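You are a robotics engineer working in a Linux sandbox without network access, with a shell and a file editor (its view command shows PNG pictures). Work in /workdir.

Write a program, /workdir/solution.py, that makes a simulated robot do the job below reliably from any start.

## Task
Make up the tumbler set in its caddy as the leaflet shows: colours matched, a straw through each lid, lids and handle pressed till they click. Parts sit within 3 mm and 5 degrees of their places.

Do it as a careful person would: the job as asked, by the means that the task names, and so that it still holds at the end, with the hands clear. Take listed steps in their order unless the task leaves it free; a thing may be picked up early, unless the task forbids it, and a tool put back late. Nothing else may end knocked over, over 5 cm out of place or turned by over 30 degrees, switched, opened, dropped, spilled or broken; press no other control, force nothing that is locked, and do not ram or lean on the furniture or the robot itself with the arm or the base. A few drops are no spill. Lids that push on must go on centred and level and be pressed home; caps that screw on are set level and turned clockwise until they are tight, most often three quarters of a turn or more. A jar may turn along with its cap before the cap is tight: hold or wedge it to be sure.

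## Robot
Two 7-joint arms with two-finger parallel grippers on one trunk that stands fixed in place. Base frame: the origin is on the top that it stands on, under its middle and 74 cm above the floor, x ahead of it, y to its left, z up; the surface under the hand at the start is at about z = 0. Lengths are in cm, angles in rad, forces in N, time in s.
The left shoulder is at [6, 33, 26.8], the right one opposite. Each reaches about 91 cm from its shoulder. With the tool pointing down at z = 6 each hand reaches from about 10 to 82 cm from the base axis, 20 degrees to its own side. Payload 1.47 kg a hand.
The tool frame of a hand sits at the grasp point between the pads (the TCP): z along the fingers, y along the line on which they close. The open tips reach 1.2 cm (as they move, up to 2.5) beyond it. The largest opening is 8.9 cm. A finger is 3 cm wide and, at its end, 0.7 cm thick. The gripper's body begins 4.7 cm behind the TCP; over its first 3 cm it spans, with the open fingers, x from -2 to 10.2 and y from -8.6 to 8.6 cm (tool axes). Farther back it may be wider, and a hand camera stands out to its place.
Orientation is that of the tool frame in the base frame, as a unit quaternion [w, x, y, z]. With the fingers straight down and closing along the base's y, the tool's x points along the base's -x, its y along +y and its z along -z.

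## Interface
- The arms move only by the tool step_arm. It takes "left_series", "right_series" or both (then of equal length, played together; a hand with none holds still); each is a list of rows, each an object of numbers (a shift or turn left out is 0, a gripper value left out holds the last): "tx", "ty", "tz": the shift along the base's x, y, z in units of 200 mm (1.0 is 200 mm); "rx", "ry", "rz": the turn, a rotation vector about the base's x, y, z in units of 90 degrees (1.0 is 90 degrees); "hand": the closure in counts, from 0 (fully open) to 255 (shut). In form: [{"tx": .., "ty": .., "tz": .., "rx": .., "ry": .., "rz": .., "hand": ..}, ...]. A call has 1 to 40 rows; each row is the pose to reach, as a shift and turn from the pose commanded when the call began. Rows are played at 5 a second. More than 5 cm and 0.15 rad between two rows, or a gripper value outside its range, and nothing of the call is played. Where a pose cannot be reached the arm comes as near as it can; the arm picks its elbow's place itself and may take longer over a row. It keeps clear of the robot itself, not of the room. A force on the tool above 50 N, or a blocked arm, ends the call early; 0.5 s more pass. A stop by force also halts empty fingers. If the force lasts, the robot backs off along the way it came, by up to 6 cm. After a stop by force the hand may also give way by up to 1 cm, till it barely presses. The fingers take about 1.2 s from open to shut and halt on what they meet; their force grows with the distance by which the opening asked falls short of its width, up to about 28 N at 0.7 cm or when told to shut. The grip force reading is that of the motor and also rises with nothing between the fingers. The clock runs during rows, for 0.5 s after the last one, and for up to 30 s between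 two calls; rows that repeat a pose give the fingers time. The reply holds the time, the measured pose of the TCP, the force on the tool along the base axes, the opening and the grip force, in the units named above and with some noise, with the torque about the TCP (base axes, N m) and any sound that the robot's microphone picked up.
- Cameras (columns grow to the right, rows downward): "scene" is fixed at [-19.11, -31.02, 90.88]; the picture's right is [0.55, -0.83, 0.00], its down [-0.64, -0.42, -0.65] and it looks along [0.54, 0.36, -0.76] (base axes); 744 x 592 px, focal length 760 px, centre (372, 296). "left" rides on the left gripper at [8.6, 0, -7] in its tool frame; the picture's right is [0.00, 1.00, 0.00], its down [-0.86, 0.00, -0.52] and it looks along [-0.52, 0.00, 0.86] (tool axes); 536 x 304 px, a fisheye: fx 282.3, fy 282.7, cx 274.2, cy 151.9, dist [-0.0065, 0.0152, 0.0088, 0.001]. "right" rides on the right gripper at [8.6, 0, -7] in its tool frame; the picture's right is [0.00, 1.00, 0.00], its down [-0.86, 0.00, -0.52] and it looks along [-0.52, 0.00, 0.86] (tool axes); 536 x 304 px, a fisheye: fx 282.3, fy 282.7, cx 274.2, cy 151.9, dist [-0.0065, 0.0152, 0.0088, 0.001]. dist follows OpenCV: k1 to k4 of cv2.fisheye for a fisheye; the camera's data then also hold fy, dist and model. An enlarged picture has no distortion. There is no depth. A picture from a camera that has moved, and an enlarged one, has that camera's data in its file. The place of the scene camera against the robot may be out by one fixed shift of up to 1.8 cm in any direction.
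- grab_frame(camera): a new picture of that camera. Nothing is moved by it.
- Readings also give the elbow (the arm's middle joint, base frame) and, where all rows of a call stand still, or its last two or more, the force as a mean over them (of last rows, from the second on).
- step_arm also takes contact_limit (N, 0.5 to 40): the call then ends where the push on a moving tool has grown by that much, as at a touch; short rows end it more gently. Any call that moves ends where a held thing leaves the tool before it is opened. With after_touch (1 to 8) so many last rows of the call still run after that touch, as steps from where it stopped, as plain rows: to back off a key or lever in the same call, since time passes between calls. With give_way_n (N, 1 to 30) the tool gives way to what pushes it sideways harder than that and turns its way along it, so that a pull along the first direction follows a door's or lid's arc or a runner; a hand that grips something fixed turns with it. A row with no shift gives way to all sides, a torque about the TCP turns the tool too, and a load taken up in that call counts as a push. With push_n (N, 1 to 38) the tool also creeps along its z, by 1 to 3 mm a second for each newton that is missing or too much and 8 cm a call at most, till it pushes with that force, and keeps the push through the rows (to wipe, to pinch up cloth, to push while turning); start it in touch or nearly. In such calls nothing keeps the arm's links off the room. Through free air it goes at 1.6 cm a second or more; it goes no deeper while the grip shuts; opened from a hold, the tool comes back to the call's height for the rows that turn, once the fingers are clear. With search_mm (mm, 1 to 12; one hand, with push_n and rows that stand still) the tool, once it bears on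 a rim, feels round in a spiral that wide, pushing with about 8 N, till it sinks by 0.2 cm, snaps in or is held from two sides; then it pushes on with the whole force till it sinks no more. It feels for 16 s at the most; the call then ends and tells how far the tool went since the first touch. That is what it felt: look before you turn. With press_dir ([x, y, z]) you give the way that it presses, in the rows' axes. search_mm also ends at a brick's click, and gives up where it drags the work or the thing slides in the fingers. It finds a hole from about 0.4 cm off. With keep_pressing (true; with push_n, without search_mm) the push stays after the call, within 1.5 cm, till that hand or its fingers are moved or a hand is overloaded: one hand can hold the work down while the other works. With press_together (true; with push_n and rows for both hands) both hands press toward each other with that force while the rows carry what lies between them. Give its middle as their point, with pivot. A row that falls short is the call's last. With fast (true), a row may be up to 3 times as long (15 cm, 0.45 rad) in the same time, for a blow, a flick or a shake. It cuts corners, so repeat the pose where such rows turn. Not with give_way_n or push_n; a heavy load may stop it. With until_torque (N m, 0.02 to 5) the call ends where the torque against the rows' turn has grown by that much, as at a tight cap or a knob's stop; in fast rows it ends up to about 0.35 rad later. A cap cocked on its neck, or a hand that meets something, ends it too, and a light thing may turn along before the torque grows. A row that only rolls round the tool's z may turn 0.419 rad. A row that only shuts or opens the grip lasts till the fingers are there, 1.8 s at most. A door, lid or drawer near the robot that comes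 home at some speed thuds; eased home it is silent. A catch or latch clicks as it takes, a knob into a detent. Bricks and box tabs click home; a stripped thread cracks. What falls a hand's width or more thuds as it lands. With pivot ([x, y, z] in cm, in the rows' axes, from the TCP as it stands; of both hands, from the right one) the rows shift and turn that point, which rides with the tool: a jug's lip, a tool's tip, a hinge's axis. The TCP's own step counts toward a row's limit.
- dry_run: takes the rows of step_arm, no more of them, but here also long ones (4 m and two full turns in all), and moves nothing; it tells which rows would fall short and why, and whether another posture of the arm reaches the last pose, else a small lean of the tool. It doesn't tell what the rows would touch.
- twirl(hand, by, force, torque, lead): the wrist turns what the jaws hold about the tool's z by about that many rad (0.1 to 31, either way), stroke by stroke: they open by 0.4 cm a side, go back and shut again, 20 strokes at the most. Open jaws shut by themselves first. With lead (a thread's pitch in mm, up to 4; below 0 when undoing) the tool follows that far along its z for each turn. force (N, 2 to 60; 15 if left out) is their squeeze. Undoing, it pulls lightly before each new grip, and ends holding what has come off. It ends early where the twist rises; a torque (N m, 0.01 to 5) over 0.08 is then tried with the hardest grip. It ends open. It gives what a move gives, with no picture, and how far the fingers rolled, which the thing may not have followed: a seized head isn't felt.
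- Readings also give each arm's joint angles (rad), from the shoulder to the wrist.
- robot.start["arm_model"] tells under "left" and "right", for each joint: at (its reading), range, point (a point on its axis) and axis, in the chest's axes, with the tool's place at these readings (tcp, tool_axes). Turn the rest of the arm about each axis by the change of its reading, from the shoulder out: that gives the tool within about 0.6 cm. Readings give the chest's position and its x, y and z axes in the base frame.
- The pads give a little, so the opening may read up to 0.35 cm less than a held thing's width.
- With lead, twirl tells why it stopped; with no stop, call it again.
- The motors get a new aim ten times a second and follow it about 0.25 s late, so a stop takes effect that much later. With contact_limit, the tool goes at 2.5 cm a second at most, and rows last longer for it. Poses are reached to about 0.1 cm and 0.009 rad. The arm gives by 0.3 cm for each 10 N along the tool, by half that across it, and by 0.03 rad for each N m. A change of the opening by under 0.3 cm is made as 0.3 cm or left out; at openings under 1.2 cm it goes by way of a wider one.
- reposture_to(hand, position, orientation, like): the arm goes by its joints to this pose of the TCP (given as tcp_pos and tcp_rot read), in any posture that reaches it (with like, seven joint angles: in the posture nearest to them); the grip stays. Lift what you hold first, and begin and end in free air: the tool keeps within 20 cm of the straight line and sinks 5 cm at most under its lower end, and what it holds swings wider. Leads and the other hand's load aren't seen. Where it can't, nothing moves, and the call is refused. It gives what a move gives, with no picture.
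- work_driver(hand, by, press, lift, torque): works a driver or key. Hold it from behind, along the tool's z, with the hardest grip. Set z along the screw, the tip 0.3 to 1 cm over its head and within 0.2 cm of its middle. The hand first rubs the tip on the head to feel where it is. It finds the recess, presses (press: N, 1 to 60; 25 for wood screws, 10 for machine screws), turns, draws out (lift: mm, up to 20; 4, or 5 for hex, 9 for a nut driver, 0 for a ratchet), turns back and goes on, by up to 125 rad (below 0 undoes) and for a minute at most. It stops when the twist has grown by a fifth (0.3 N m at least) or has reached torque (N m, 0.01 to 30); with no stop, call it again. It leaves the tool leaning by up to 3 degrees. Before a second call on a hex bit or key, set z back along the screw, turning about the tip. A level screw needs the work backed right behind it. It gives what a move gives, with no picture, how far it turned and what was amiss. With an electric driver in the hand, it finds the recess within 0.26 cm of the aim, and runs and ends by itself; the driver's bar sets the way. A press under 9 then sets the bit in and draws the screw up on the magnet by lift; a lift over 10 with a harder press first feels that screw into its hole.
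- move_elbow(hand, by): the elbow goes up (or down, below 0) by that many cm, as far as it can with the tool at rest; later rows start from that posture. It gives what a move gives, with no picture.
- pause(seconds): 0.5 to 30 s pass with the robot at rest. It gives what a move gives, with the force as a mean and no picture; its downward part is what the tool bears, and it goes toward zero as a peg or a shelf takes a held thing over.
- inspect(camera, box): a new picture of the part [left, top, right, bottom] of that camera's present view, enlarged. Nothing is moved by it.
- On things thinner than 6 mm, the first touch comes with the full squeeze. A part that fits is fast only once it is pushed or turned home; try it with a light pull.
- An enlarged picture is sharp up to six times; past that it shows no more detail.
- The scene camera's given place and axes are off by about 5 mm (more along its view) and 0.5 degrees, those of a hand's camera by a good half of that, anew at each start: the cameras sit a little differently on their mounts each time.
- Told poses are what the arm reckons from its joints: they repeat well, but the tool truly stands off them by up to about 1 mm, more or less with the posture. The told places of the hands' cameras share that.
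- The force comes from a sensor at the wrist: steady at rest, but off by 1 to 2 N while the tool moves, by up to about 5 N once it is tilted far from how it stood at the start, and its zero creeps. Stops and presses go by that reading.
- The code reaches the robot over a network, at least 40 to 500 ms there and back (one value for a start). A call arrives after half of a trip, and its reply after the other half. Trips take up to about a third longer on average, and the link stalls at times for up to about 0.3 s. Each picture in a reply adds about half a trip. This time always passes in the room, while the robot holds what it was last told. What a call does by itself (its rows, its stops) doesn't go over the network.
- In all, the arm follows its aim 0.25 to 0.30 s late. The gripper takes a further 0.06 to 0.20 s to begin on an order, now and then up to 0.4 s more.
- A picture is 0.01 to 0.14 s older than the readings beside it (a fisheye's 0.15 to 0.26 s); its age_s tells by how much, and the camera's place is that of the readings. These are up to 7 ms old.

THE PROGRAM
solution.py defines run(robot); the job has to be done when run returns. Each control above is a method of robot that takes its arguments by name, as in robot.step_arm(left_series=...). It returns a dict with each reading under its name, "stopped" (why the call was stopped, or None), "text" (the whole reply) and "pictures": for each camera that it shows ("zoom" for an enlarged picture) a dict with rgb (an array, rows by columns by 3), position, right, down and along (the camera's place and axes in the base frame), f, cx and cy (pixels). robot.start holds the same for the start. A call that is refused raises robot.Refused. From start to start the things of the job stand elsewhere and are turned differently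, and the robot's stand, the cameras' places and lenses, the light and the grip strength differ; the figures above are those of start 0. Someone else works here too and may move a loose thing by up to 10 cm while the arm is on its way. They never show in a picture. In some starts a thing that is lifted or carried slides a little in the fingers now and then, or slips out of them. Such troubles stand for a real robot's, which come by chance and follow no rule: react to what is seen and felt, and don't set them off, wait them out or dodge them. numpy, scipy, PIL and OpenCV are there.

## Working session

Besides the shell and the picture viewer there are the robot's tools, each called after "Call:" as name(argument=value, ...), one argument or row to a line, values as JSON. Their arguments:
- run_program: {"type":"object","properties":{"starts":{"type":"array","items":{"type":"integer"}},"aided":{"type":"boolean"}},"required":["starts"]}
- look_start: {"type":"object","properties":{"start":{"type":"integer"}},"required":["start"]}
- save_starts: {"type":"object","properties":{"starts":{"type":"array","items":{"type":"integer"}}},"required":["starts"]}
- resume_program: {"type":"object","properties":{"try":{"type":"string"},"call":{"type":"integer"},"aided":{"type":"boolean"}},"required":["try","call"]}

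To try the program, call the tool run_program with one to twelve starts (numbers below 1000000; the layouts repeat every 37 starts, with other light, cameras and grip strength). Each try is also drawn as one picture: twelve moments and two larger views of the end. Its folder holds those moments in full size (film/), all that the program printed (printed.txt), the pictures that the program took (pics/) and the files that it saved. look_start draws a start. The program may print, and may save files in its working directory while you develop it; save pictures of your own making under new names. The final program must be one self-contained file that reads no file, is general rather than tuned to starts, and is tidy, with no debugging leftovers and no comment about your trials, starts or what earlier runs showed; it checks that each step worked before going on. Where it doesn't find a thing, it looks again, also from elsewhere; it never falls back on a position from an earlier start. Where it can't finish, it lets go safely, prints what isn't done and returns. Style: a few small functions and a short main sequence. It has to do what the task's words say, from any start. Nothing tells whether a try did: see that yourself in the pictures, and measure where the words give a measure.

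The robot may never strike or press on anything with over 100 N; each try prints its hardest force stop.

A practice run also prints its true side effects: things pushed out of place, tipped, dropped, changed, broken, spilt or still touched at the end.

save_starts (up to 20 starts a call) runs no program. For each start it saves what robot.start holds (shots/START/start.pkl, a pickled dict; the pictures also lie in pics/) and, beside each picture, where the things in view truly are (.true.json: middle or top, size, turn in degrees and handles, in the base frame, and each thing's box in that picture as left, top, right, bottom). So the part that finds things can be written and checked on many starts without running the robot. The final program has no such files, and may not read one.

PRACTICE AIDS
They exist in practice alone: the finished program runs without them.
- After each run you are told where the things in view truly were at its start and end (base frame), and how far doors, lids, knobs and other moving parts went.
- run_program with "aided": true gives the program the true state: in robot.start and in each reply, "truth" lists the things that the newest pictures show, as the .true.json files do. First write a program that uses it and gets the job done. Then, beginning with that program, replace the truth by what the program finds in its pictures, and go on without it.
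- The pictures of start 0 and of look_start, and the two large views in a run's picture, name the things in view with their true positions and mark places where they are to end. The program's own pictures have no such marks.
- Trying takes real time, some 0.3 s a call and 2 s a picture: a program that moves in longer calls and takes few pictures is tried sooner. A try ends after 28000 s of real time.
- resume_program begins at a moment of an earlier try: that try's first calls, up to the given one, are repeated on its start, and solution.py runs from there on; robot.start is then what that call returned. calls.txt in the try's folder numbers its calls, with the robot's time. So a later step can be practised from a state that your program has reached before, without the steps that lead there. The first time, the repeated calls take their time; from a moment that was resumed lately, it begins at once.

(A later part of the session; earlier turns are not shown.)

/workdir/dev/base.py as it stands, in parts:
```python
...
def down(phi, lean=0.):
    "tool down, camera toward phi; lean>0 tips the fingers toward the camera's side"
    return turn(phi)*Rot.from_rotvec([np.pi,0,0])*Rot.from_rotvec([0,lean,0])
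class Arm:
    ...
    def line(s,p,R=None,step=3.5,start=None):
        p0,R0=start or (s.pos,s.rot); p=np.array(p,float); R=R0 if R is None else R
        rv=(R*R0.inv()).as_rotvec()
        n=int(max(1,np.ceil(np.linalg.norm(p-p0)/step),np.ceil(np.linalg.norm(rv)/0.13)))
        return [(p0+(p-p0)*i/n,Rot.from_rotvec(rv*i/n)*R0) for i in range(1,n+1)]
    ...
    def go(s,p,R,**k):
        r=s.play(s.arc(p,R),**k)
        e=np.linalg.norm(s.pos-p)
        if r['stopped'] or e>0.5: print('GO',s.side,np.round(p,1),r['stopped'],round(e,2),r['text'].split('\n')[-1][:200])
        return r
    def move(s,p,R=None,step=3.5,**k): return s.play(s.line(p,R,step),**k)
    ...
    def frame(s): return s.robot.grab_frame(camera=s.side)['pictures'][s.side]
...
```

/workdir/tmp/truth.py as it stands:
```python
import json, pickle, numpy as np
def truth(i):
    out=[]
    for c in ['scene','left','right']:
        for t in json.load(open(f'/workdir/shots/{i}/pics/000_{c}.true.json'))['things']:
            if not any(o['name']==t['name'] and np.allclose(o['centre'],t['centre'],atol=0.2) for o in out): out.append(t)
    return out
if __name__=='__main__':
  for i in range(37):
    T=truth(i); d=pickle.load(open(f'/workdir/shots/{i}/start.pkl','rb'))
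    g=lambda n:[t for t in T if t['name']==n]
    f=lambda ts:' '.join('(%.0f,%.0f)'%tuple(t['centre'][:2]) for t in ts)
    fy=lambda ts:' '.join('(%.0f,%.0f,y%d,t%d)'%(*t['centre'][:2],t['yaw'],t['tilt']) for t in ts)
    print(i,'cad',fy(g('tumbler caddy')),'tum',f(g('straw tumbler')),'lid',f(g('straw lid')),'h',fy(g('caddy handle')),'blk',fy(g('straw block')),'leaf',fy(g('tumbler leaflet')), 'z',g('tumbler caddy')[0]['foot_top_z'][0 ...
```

View /workdir/tmp/v.png

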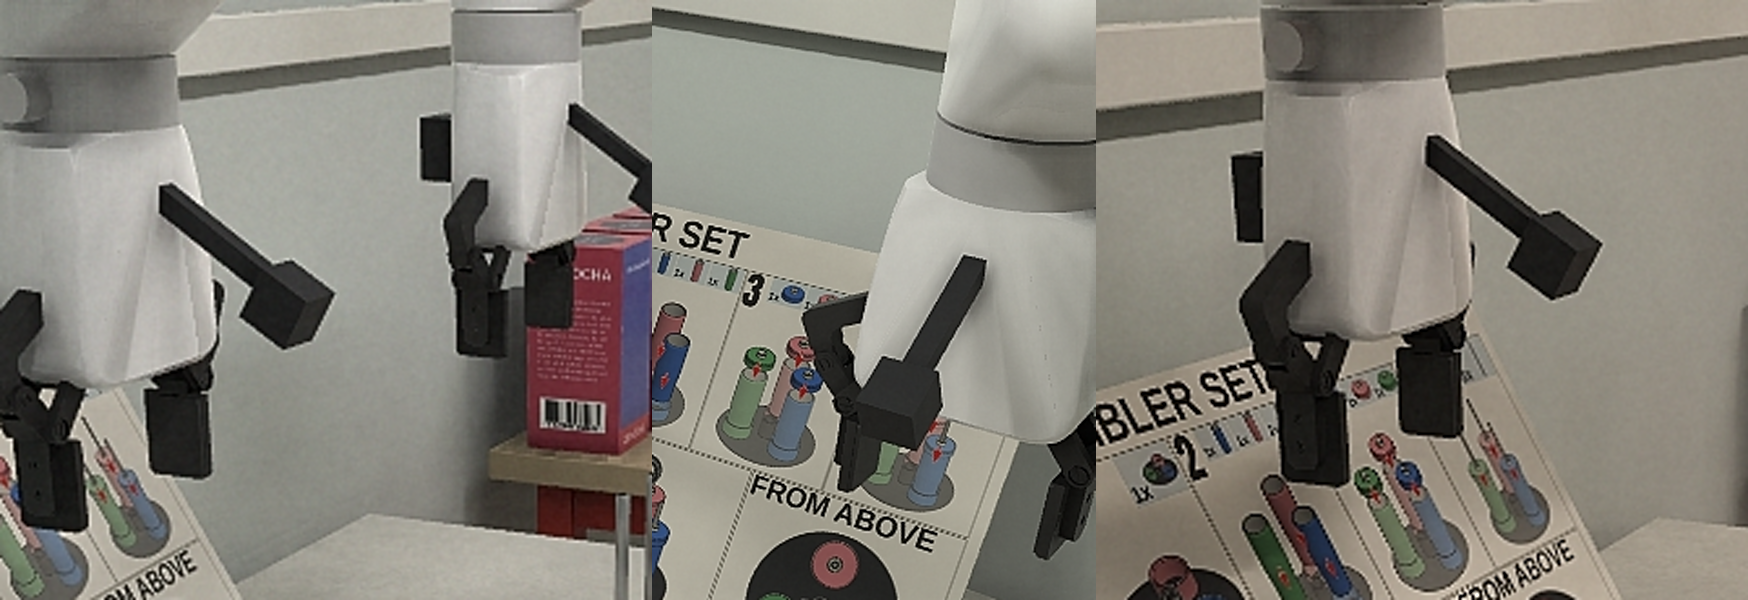

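```bash
cd /workdir
cat > solution.py <<'EOF'
import sys; sys.path.insert(0,'/workdir/dev')
from base import *
D=np.radians
def run(robot):
    L,R=Arm(robot,'left'),Arm(robot,'right')
    for a in (L,R): a.move([*a.pos[:2],max(33,a.pos[2])])
    R.go(np.array([14,-62,40.]),down(D(-75)))
    for a,s in ((L,1),(R,-1)):
        for x,y,phi in ((19,12,180),(19,-2,-90),(40,22,0),(32,50,90)):
            a.go(np.array([x,s*y,42.]),down(D(s*phi))); a.frame()
        a.go(np.array([14,s*62,40.]),down(D(s*75)))
    robot.grab_frame(camera='scene')
EOF
```

```text
(no output)
```

Call:
run_program(
  starts=[1,2,20,32,34,23,7,27],
  aided=true,
)

```text
start 1: the program ran to its end; ended at 52 s after 24 calls; force stops 0; side effects: none; picture: runs/009_start1/film.png
truly, at the start (base frame, cm): tumbler caddy middle [34.5, 8.1, 2.0], turned -99.0 degrees; straw tumbler middle [32.8, 27.7, 6.3], turned -180.0 degrees; steel straw middle [26.2, -11.6, 9.4], turned -85.0 degrees; straw tumbler middle [42.4, 48.9, 6.3], turned 159.0 degrees; steel straw middle [26.7, -16.6, 9.4], turned -85.0 degrees; straw tumbler middle [42.3, 28.5, 6.3], turned 102.0 degrees; steel straw middle [27.1, -21.6, 9.4], turned -85.0 degrees; straw lid middle [42.2, -9.3, 1.1], turned -10.0 degrees; straw lid middle [21.2, 36.5, 1.1], turned 26.0 degrees; straw lid middle [15.0, 18.5, 1.1], turned 83.0 degrees; caddy handle middle [33.8, -26.3, 4.3], turned 149.0 degrees; straw block middle [26.9, -19.1, 2.3], turned -85.0 degrees; tumbler leaflet middle [60.4, 10.8, 13.3], turned -85.0 degrees
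truly, at the end (base frame, cm): tumbler caddy middle [34.5, 8.1, 2.0], turned -99.0 degrees; straw tumbler middle [32.8, 27.7, 6.3], turned -180.0 degrees; steel straw middle [26.2, -11.6, 9.4], turned -85.0 degrees; straw tumbler middle [42.4, 48.9, 6.3], turned 159.0 degrees; steel straw middle [26.7, -16.6, 9.4], turned -85.0 degrees; straw tumbler middle [42.3, 28.5, 6.3], turned 102.0 degrees; steel straw middle [27.1, -21.6, 9.4], turned -85.0 degrees; straw lid middle [42.2, -9.3, 1.1], turned -10.0 degrees; straw lid middle [21.2, 36.5, 1.1], turned 26.0 degrees; straw lid middle [15.0, 18.5, 1.1], turned 83.0 degrees; caddy handle middle [33.8, -26.3, 4.3], turned 149.0 degrees

start 2: the program ran to its end; ended at 42 s after 23 calls; force stops 0; side effects: none; picture: runs/009_start2/film.png
truly, at the start (base frame, cm): tumbler caddy middle [18.0, 3.0, 2.0], turned 87.0 degrees; straw tumbler middle [25.4, 27.9, 6.3], turned 45.0 degrees; steel straw middle [34.5, -18.1, 9.4], turned -95.0 degrees; straw tumbler middle [35.2, 31.8, 6.3], turned 115.0 degrees; steel straw middle [34.0, -23.1, 9.4], turned -95.0 degrees; straw tumbler middle [10.5, 23.1, 6.3], turned 72.0 degrees; steel straw middle [33.6, -28.1, 9.4], turned -95.0 degrees; straw lid middle [24.0, -32.6, 1.1], turned 83.0 degrees; straw lid middle [21.2, 39.1, 1.1], turned -70.0 degrees; straw lid middle [45.7, 5.9, 1.1], turned 103.0 degrees; caddy handle middle [37.5, -36.4, 0.8], turned -27.0 degrees; straw block middle [33.8, -25.6, 2.3], turned -95.0 degrees; tumbler leaflet middle [61.7, -11.4, 13.3], turned -89.0 degrees; tumbler box middle [60.9, 32.3, 9.5], turned -90.0 degrees
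truly, at the end (base frame, cm): tumbler caddy middle [18.0, 3.0, 2.0], turned 87.0 degrees; straw tumbler middle [25.4, 27.9, 6.3], turned 45.0 degrees; steel straw middle [34.5, -18.1, 9.4], turned -95.0 degrees; straw tumbler middle [35.2, 31.8, 6.3], turned 115.0 degrees; steel straw middle [34.0, -23.1, 9.4], turned -95.0 degrees; straw tumbler middle [10.5, 23.1, 6.3], turned 72.0 degrees; steel straw middle [33.6, -28.1, 9.4], turned -95.0 degrees; straw lid middle [24.0, -32.6, 1.1], turned 83.0 degrees; straw lid middle [21.2, 39.1, 1.1], turned -70.0 degrees; straw lid middle [45.7, 5.9, 1.1], turned 103.0 degrees; caddy handle middle [37.5, -36.4, 0.8], turned -27.0 degrees

start 20: the program ran to its end; ended at 56 s after 24 calls; force stops 0; side effects: none; picture: runs/009_start20/film.png
truly, at the start (base frame, cm): tumbler caddy middle [34.9, 7.2, 2.0], turned -93.0 degrees; straw tumbler middle [17.7, 22.9, 6.3], turned -42.0 degrees; steel straw middle [29.9, -12.8, 9.4], turned -84.0 degrees; straw tumbler middle [47.8, 22.3, 6.3], turned -174.0 degrees; steel straw middle [30.4, -17.7, 9.4], turned -84.0 degrees; straw tumbler middle [36.4, 38.2, 6.3], turned 101.0 degrees; steel straw middle [31.0, -22.7, 9.4], turned -84.0 degrees; straw lid middle [19.4, -13.6, 1.1], turned -112.0 degrees; straw lid middle [27.6, 51.6, 1.1], turned 161.0 degrees; straw lid middle [27.3, 41.7, 1.1], turned 55.0 degrees; caddy handle middle [42.1, -7.6, 1.0], turned -168.0 degrees; straw block middle [30.7, -20.2, 2.3], turned -84.0 degrees; tumbler leaflet middle [63.2, 3.8, 13.3], turned -93.0 degrees; tumbler box middle [60.9, 42.3, 9.5], turned -90.0 degrees
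truly, at the end (base frame, cm): tumbler caddy middle [34.9, 7.2, 2.0], turned -93.0 degrees; straw tumbler middle [17.7, 22.9, 6.3], turned -42.0 degrees; steel straw middle [29.9, -12.8, 9.4], turned -84.0 degrees; straw tumbler middle [47.8, 22.3, 6.3], turned -174.0 degrees; steel straw middle [30.4, -17.7, 9.4], turned -84.0 degrees; straw tumbler middle [36.4, 38.2, 6.3], turned 101.0 degrees; steel straw middle [31.0, -22.7, 9.4], turned -84.0 degrees; straw lid middle [19.4, -13.6, 1.1], turned -112.0 degrees; straw lid middle [27.6, 51.6, 1.1], turned 161.0 degrees; straw lid middle [27.3, 41.7, 1.1], turned 55.0 degrees; caddy handle middle [42.1, -7.6, 1.0], turned -168.0 degrees

start 32: the program ran to its end; ended at 52 s after 24 calls; force stops 0; side effects: none; picture: runs/009_start32/film.png
truly, at the start (base frame, cm): tumbler caddy middle [32.9, 22.3, 2.0], turned -92.0 degrees; straw tumbler middle [39.0, 47.0, 6.3], turned 21.0 degrees; steel straw middle [37.8, 4.4, 9.4], turned -95.0 degrees; straw tumbler middle [48.3, 50.0, 6.3], turned 126.0 degrees; steel straw middle [37.4, -0.6, 9.4], turned -95.0 degrees; straw tumbler middle [32.2, 38.9, 6.3], turned -71.0 degrees; steel straw middle [36.9, -5.6, 9.4], turned -95.0 degrees; straw lid middle [11.8, -4.3, 1.1], turned -85.0 degrees; straw lid middle [17.2, 27.8, 1.1], turned -55.0 degrees; straw lid middle [13.8, 40.7, 1.1], turned 7.0 degrees; caddy handle middle [45.6, -17.1, 0.8], turned -51.0 degrees; tumbler leaflet middle [56.8, 19.6, 13.3], turned -91.0 degrees; straw block middle [37.1, -3.1, 2.3], turned -95.0 degrees; tumbler box middle [60.9, 52.3, 9.5], turned -90.0 degrees
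truly, at the end (base frame, cm): tumbler caddy middle [32.9, 22.3, 2.0], turned -92.0 degrees; straw tumbler middle [39.0, 47.0, 6.3], turned 21.0 degrees; steel straw middle [37.8, 4.4, 9.4], turned -95.0 degrees; straw tumbler middle [48.3, 50.0, 6.3], turned 126.0 degrees; steel straw middle [37.4, -0.6, 9.4], turned -95.0 degrees; straw tumbler middle [32.2, 38.9, 6.3], turned -71.0 degrees; steel straw middle [36.9, -5.6, 9.4], turned -95.0 degrees; straw lid middle [11.8, -4.3, 1.1], turned -85.0 degrees; straw lid middle [17.2, 27.8, 1.1], turned -55.0 degrees; straw lid middle [13.8, 40.7, 1.1], turned 7.0 degrees; caddy handle middle [45.6, -17.1, 0.8], turned -51.0 degrees

start 34: the program ran to its end; ended at 47 s after 23 calls; force stops 0; side effects: none; picture: runs/009_start34/film.png
truly, at the start (base frame, cm): tumbler caddy middle [31.5, -6.6, 2.0], turned -69.0 degrees; steel straw middle [34.9, -27.4, 9.4], turned -89.0 degrees; steel straw middle [35.0, -32.4, 9.4], turned -89.0 degrees; straw tumbler middle [48.1, 19.9, 6.3], turned 8.0 degrees; steel straw middle [35.0, -37.4, 9.4], turned -89.0 degrees; straw lid middle [43.1, -25.3, 1.1], turned 83.0 degrees; straw lid middle [47.3, 32.3, 1.1], turned -53.0 degrees; straw lid middle [19.9, 10.5, 1.1], turned -89.0 degrees; caddy handle middle [25.9, -25.4, 0.8], turned 118.0 degrees; tumbler leaflet middle [63.8, -9.0, 13.3], turned -91.0 degrees; tumbler box middle [60.9, 22.3, 9.5], turned -90.0 degrees; tumbler box middle [70.0, 22.3, 9.5], turned -93.0 degrees; straw block middle [35.0, -34.9, 2.3], turned -89.0 degrees; tumbler box middle [60.9, 31.2, 9.5], turned -91.0 degrees; tumbler box middle [70.0, 31.2, 9.5], turned -90.0 degrees; tumbler box middle [60.9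, 40.1, 9.5], turned -88.0 degrees
truly, at the end (base frame, cm): tumbler caddy middle [31.5, -6.6, 2.0], turned -69.0 degrees; straw tumbler middle [9.3, 11.7, 6.3], turned 125.0 degrees; steel straw middle [34.9, -27.4, 9.4], turned -89.0 degrees; straw tumbler middle [9.2, -14.7, 6.3], turned 137.0 degrees; steel straw middle [35.0, -32.4, 9.4], turned -89.0 degrees; straw tumbler middle [48.1, 19.9, 6.3], turned 8.0 degrees; steel straw middle [35.0, -37.4, 9.4], turned -89.0 degrees; straw lid middle [43.1, -25.3, 1.1], turned 83.0 degrees; straw lid middle [47.3, 32.3, 1.1], turned -53.0 degrees; straw lid middle [19.9, 10.5, 1.1], turned -89.0 degrees; caddy handle middle [25.9, -25.4, 0.8], turned 118.0 degrees

start 23: the program ran to its end; ended at 46 s after 23 calls; force stops 0; side effects: none; picture: runs/009_start23/film.png
truly, at the start (base frame, cm): tumbler caddy middle [25.1, -1.3, 2.0], turned -91.0 degrees; straw tumbler middle [30.0, 20.8, 6.3], turned -5.0 degrees; steel straw middle [25.4, -23.7, 9.4], turned -107.0 degrees; straw tumbler middle [21.4, 25.5, 6.3], turned 124.0 degrees; steel straw middle [23.9, -28.4, 9.4], turned -107.0 degrees; straw tumbler middle [43.2, 17.3, 6.3], turned -95.0 degrees; steel straw middle [22.5, -33.2, 9.4], turned -107.0 degrees; straw lid middle [2.6, -15.2, 1.1], turned -29.0 degrees; straw lid middle [9.7, 3.9, 1.1], turned -178.0 degrees; straw lid middle [17.3, 39.3, 1.1], turned 121.0 degrees; caddy handle middle [37.0, -31.6, 0.8], turned 11.0 degrees; tumbler leaflet middle [59.4, -1.0, 13.3], turned -89.0 degrees; straw block middle [23.2, -30.8, 2.3], turned -107.0 degrees; tumbler box middle [55.9, 27.3, 9.5], turned -90.0 degrees
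truly, at the end (base frame, cm): tumbler caddy middle [25.1, -1.3, 2.0], turned -91.0 degrees; straw tumbler middle [30.0, 20.8, 6.3], turned -5.0 degrees; steel straw middle [25.4, -23.7, 9.4], turned -107.0 degrees; straw tumbler middle [21.4, 25.5, 6.3], turned 124.0 degrees; steel straw middle [23.9, -28.4, 9.4], turned -107.0 degrees; straw tumbler middle [43.2, 17.3, 6.3], turned -95.0 degrees; steel straw middle [22.5, -33.2, 9.4], turned -107.0 degrees; straw lid middle [2.6, -15.2, 1.1], turned -29.0 degrees; straw lid middle [9.7, 3.9, 1.1], turned -178.0 degrees; straw lid middle [17.3, 39.3, 1.1], turned 121.0 degrees; caddy handle middle [37.0, -31.6, 0.8], turned 11.0 degrees

start 7: the program ran to its end; ended at 45 s after 24 calls; force stops 0; side effects: none; picture: runs/009_start7/film.png
truly, at the start (base frame, cm): tumbler caddy middle [37.7, 3.7, 2.0], turned -89.0 degrees; straw tumbler middle [36.8, 44.7, 6.3], turned -91.0 degrees; steel straw middle [42.9, -15.2, 9.4], turned -100.0 degrees; straw tumbler middle [21.3, 39.2, 6.3], turned 68.0 degrees; steel straw middle [42.0, -20.1, 9.4], turned -100.0 degrees; straw tumbler middle [38.6, 21.2, 6.3], turned 5.0 degrees; steel straw middle [41.2, -25.0, 9.4], turned -100.0 degrees; straw lid middle [25.3, -19.2, 1.1], turned 138.0 degrees; straw lid middle [49.5, 31.0, 1.1], turned 146.0 degrees; straw lid middle [20.4, 9.5, 1.1], turned 152.0 degrees; caddy handle middle [16.4, -6.9, 0.8], turned -132.0 degrees; straw block middle [41.6, -22.6, 2.3], turned -100.0 degrees; tumbler leaflet middle [61.5, -3.6, 13.3], turned -97.0 degrees; tumbler box middle [60.9, 37.3, 9.5], turned -90.0 degrees
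truly, at the end (base frame, cm): tumbler caddy middle [37.7, 3.7, 2.0], turned -89.0 degrees; straw tumbler middle [36.8, 44.7, 6.3], turned -91.0 degrees; steel straw middle [42.9, -15.2, 9.4], turned -100.0 degrees; straw tumbler middle [21.3, 39.2, 6.3], turned 68.0 degrees; steel straw middle [42.0, -20.1, 9.4], turned -100.0 degrees; straw tumbler middle [38.6, 21.2, 6.3], turned 5.0 degrees; steel straw middle [41.2, -25.0, 9.4], turned -100.0 degrees; straw lid middle [25.3, -19.2, 1.1], turned 138.0 degrees; straw lid middle [49.5, 31.0, 1.1], turned 146.0 degrees; straw lid middle [20.4, 9.5, 1.1], turned 152.0 degrees; caddy handle middle [16.4, -6.9, 0.8], turned -132.0 degrees

start 27: the program ran to its end; ended at 47 s after 24 calls; force stops 0; side effects: none; picture: runs/009_start27/film.png
truly, at the start (base frame, cm): tumbler caddy middle [33.5, 12.7, 2.0], turned -81.0 degrees; straw tumbler middle [52.2, 47.4, 6.3], turned -84.0 degrees; steel straw middle [40.8, -6.4, 9.4], turned -105.0 degrees; straw tumbler middle [42.7, 39.1, 6.3], turned -36.0 degrees; steel straw middle [39.6, -11.2, 9.4], turned -105.0 degrees; straw tumbler middle [14.8, 43.1, 6.3], turned 73.0 degrees; steel straw middle [38.3, -16.0, 9.4], turned -105.0 degrees; straw lid middle [17.2, -7.4, 1.1], turned -15.0 degrees; straw lid middle [14.9, 21.2, 1.1], turned 140.0 degrees; straw lid middle [21.2, 34.3, 1.1], turned 109.0 degrees; caddy handle middle [30.4, -25.8, 0.8], turned -175.0 degrees; tumbler leaflet middle [63.7, 14.3, 13.3], turned -87.0 degrees; straw block middle [38.9, -13.6, 2.3], turned -105.0 degrees; tumbler box middle [60.9, 42.3, 9.5], turned -90.0 degrees
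truly, at the end (base frame, cm): tumbler caddy middle [33.5, 12.7, 2.0], turned -81.0 degrees; straw tumbler middle [52.2, 47.4, 6.3], turned -84.0 degrees; steel straw middle [40.8, -6.4, 9.4], turned -105.0 degrees; straw tumbler middle [42.7, 39.1, 6.3], turned -36.0 degrees; steel straw middle [39.6, -11.2, 9.4], turned -105.0 degrees; straw tumbler middle [14.8, 43.1, 6.3], turned 73.0 degrees; steel straw middle [38.3, -16.0, 9.4], turned -105.0 degrees; straw lid middle [17.2, -7.4, 1.1], turned -15.0 degrees; straw lid middle [14.9, 21.2, 1.1], turned 140.0 degrees; straw lid middle [21.2, 34.3, 1.1], turned 109.0 degrees; caddy handle middle [30.4, -25.8, 0.8], turned -175.0 degrees
```

```bash
cd /workdir; ls runs; cat runs/009*/printed.txt; python3 - <<'EOF'
import cv2, glob, numpy as np
d=sorted(glob.glob('runs/*_start1/pics'))[-1]
fs=[f for f in sorted(glob.glob(d+'/*.png')) if '000_' not in f and 'scene' not in f]
ims=[cv2.imread(f) for f in fs]; ims.append(ims[0]*0)
cv2.imwrite('tmp/v.png',np.vstack([np.hstack(ims[i:i+3]) for i in range(0,9,3)]))
EOF
```

```text
003_start1
004_start0
005_start13
006_start1
007_start13
008_start13
009_start1
009_start2
009_start20
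009_start23
009_start27
009_start32
009_start34
009_start7
```

View /workdir/tmp/v.png

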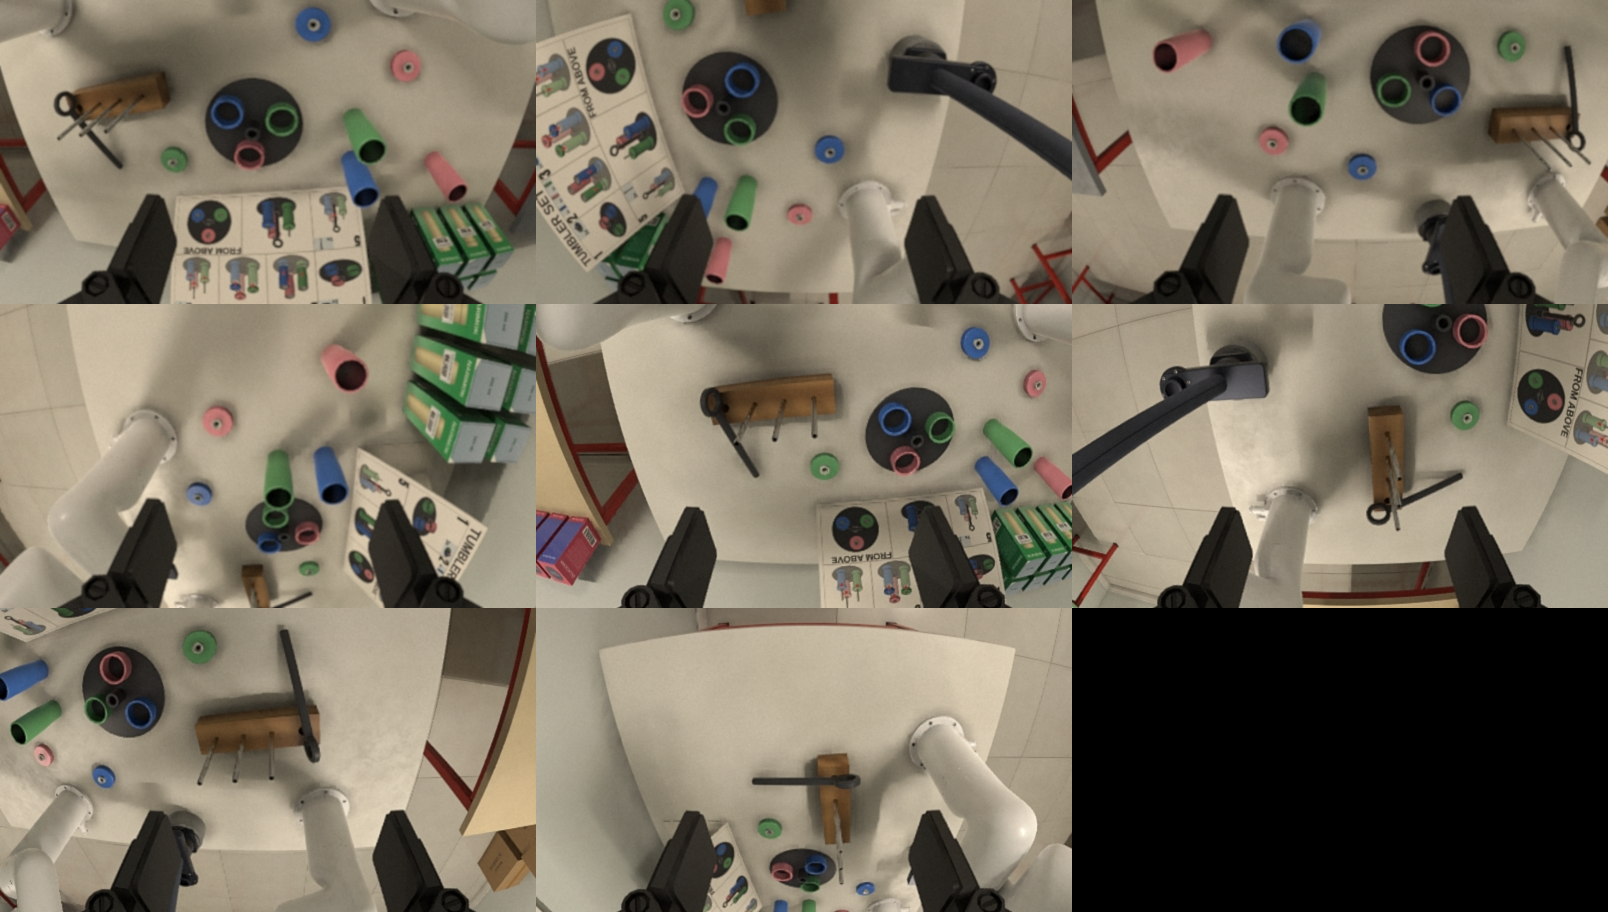

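```bash
cd /workdir; ls; ls dev tmp runs; cat solution.py; cat dev/base.py; cat tmp/truth.py
```

```text
dev
pics
runs
shots
solution.py
start0
tmp
dev:
__pycache__
base.py

runs:
003_start1
004_start0
005_start13
006_start1
007_start13
008_start13
009_start1
009_start2
009_start20
009_start23
009_start27
009_start32
009_start34
009_start7

tmp:
fit1.py
leaf.png
sheet0.png
sheet1.png
sheet2.png
sheet3.png
show.py
stats.py
truth.py
v.png
import sys; sys.path.insert(0,'/workdir/dev')
from base import *
D=np.radians
def run(robot):
    L,R=Arm(robot,'left'),Arm(robot,'right')
    for a in (L,R): a.move([*a.pos[:2],max(33,a.pos[2])])
    R.go(np.array([14,-62,40.]),down(D(-75)))
    for a,s in ((L,1),(R,-1)):
        for x,y,phi in ((19,12,180),(19,-2,-90),(40,22,0),(32,50,90)):
            a.go(np.array([x,s*y,42.]),down(D(s*phi))); a.frame()
        a.go(np.array([14,s*62,40.]),down(D(s*75)))
    robot.grab_frame(camera='scene')
import numpy as np, cv2, pickle
from scipy.spatial.transform import Rotation as Rot
UP=np.array([0,0,1.])
BASES={'left':np.array([6.,33,0]),'right':np.array([6.,-33,0])}
def wrap(a): return (a+np.pi)%(2*np.pi)-np.pi
def turn(a): return Rot.from_rotvec(UP*a)
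def down(phi, lean=0.):
    "tool down, camera toward phi; lean>0 tips the fingers toward the camera's side"
    return turn(phi)*Rot.from_rotvec([np.pi,0,0])*Rot.from_rotvec([0,lean,0])
class Arm:
    def __init__(s,robot,side):
        s.robot,s.side,s.base=robot,side,BASES[side]; s.note(robot.start)
    def note(s,r):
        s.r=r; w,x,y,z=r[s.side+'_tcp_rot']
        s.pos=np.array(r[s.side+'_tcp_pos']); s.rot=Rot.from_quat([x,y,z,w])
        s.gap=r[s.side+'_finger_gap']; s.force=np.array(r[s.side+'_force']); s.q=np.array(r[s.side+'_joint angles'])
        return r
    def rows(s,poses,gap=None):
        out=[]
        for p,R in poses:
            v=np.r_[(p-s.pos)/20,(R*s.rot.inv()).as_rotvec()/(np.pi/2)]
            out.append(dict(zip(('tx','ty','tz','rx','ry','rz'),map(float,v))))
            if gap is not None: out[-1]['hand']=float(np.clip((8.95-gap)/8.95*254,0,255)) if gap>0 else 255
        return out
    def play(s,poses,gap=None,**k):
        for i in range(0,len(poses),20):
            r=s.note(s.robot.step_arm(**{s.side+'_series':s.rows(poses[i:i+20],gap)},**k))
            if r['stopped']: break
        return r
    def line(s,p,R=None,step=3.5,start=None):
        p0,R0=start or (s.pos,s.rot); p=np.array(p,float); R=R0 if R is None else R
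        rv=(R*R0.inv()).as_rotvec()
        n=int(max(1,np.ceil(np.linalg.norm(p-p0)/step),np.ceil(np.linalg.norm(rv)/0.13)))
        return [(p0+(p-p0)*i/n,Rot.from_rotvec(rv*i/n)*R0) for i in range(1,n+1)]
    def polar(s,p,R):
        d=p-s.base; az=np.arctan2(d[1],d[0])
        w,x,y,z=(turn(-az)*R*down(0).inv()).as_quat(scalar_first=True)
        roll=wrap(2*np.arctan2(z,w))
        tilt=(turn(-az)*R*down(roll).inv()).as_rotvec()
        return np.r_[np.hypot(d[0],d[1]),az,p[2],roll,tilt]
    def unpolar(s,v):
        return s.base+[v[0]*np.cos(v[1]),v[0]*np.sin(v[1]),v[2]], turn(v[1])*Rot.from_rotvec(v[4:])*down(v[3])
    def arc(s,p,R,start=None):
        a,b=s.polar(*(start or (s.pos,s.rot))),s.polar(np.array(p,float),R); d=b-a
        n=int(max(1,np.ceil(np.linalg.norm([d[0],d[1]*max(a[0],b[0]),d[2]])/4),np.ceil((abs(d[1]+d[3])+np.linalg.norm(d[4:])*1.5)/0.13)))
        return [s.unpolar(a+d*i/n) for i in range(1,n+1)]
    def go(s,p,R,**k):
        r=s.play(s.arc(p,R),**k)
        e=np.linalg.norm(s.pos-p)
        if r['stopped'] or e>0.5: print('GO',s.side,np.round(p,1),r['stopped'],round(e,2),r['text'].split('\n')[-1][:200])
        return r
    def move(s,p,R=None,step=3.5,**k): return s.play(s.line(p,R,step),**k)
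    def settle(s,p,R):
        for _ in range(2): r=s.move(p,R)
        return r
    def grip(s,gap): return s.play([(s.pos,s.rot)],gap)
    def dry(s,poses): return s.robot.dry_run(**{s.side+'_series':s.rows(poses)})['text']
    def frame(s): return s.robot.grab_frame(camera=s.side)['pictures'][s.side]
    def zoom(s,c,r):
        tool=s.rot.inv().apply(np.array(c)-s.pos)-[8.6,0,-7]
        v=np.array([[0,1,0],[-.855,0,-.518],[-.518,0,.855]])@tool
        th=np.arctan2(np.hypot(*v[:2]),v[2]); uv=v[:2]/np.hypot(*v[:2])*th*282.3+[274.2,151.9]
        h=282.3*r/np.linalg.norm(v)
        box=[int(max(0,uv[0]-h)),int(max(0,uv[1]-h)),int(min(536,uv[0]+h)),int(min(304,uv[1]+h))]
        return s.robot.inspect(camera=s.side,box=box)['pictures']['zoom']
import json, pickle, numpy as np
def truth(i):
    out=[]
    for c in ['scene','left','right']:
        for t in json.load(open(f'/workdir/shots/{i}/pics/000_{c}.true.json'))['things']:
            if not any(o['name']==t['name'] and np.allclose(o['centre'],t['centre'],atol=0.2) for o in out): out.append(t)
    return out
if __name__=='__main__':
  for i in range(37):
    T=truth(i); d=pickle.load(open(f'/workdir/shots/{i}/start.pkl','rb'))
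    g=lambda n:[t for t in T if t['name']==n]
    f=lambda ts:' '.join('(%.0f,%.0f)'%tuple(t['centre'][:2]) for t in ts)
    fy=lambda ts:' '.join('(%.0f,%.0f,y%d,t%d)'%(*t['centre'][:2],t['yaw'],t['tilt']) for t in ts)
    print(i,'cad',fy(g('tumbler caddy')),'tum',f(g('straw tumbler')),'lid',f(g('straw lid')),'h',fy(g('caddy handle')),'blk',fy(g('straw block')),'leaf',fy(g('tumbler leaflet')), 'z',g('tumbler caddy')[0]['foot_top_z'][0])
```

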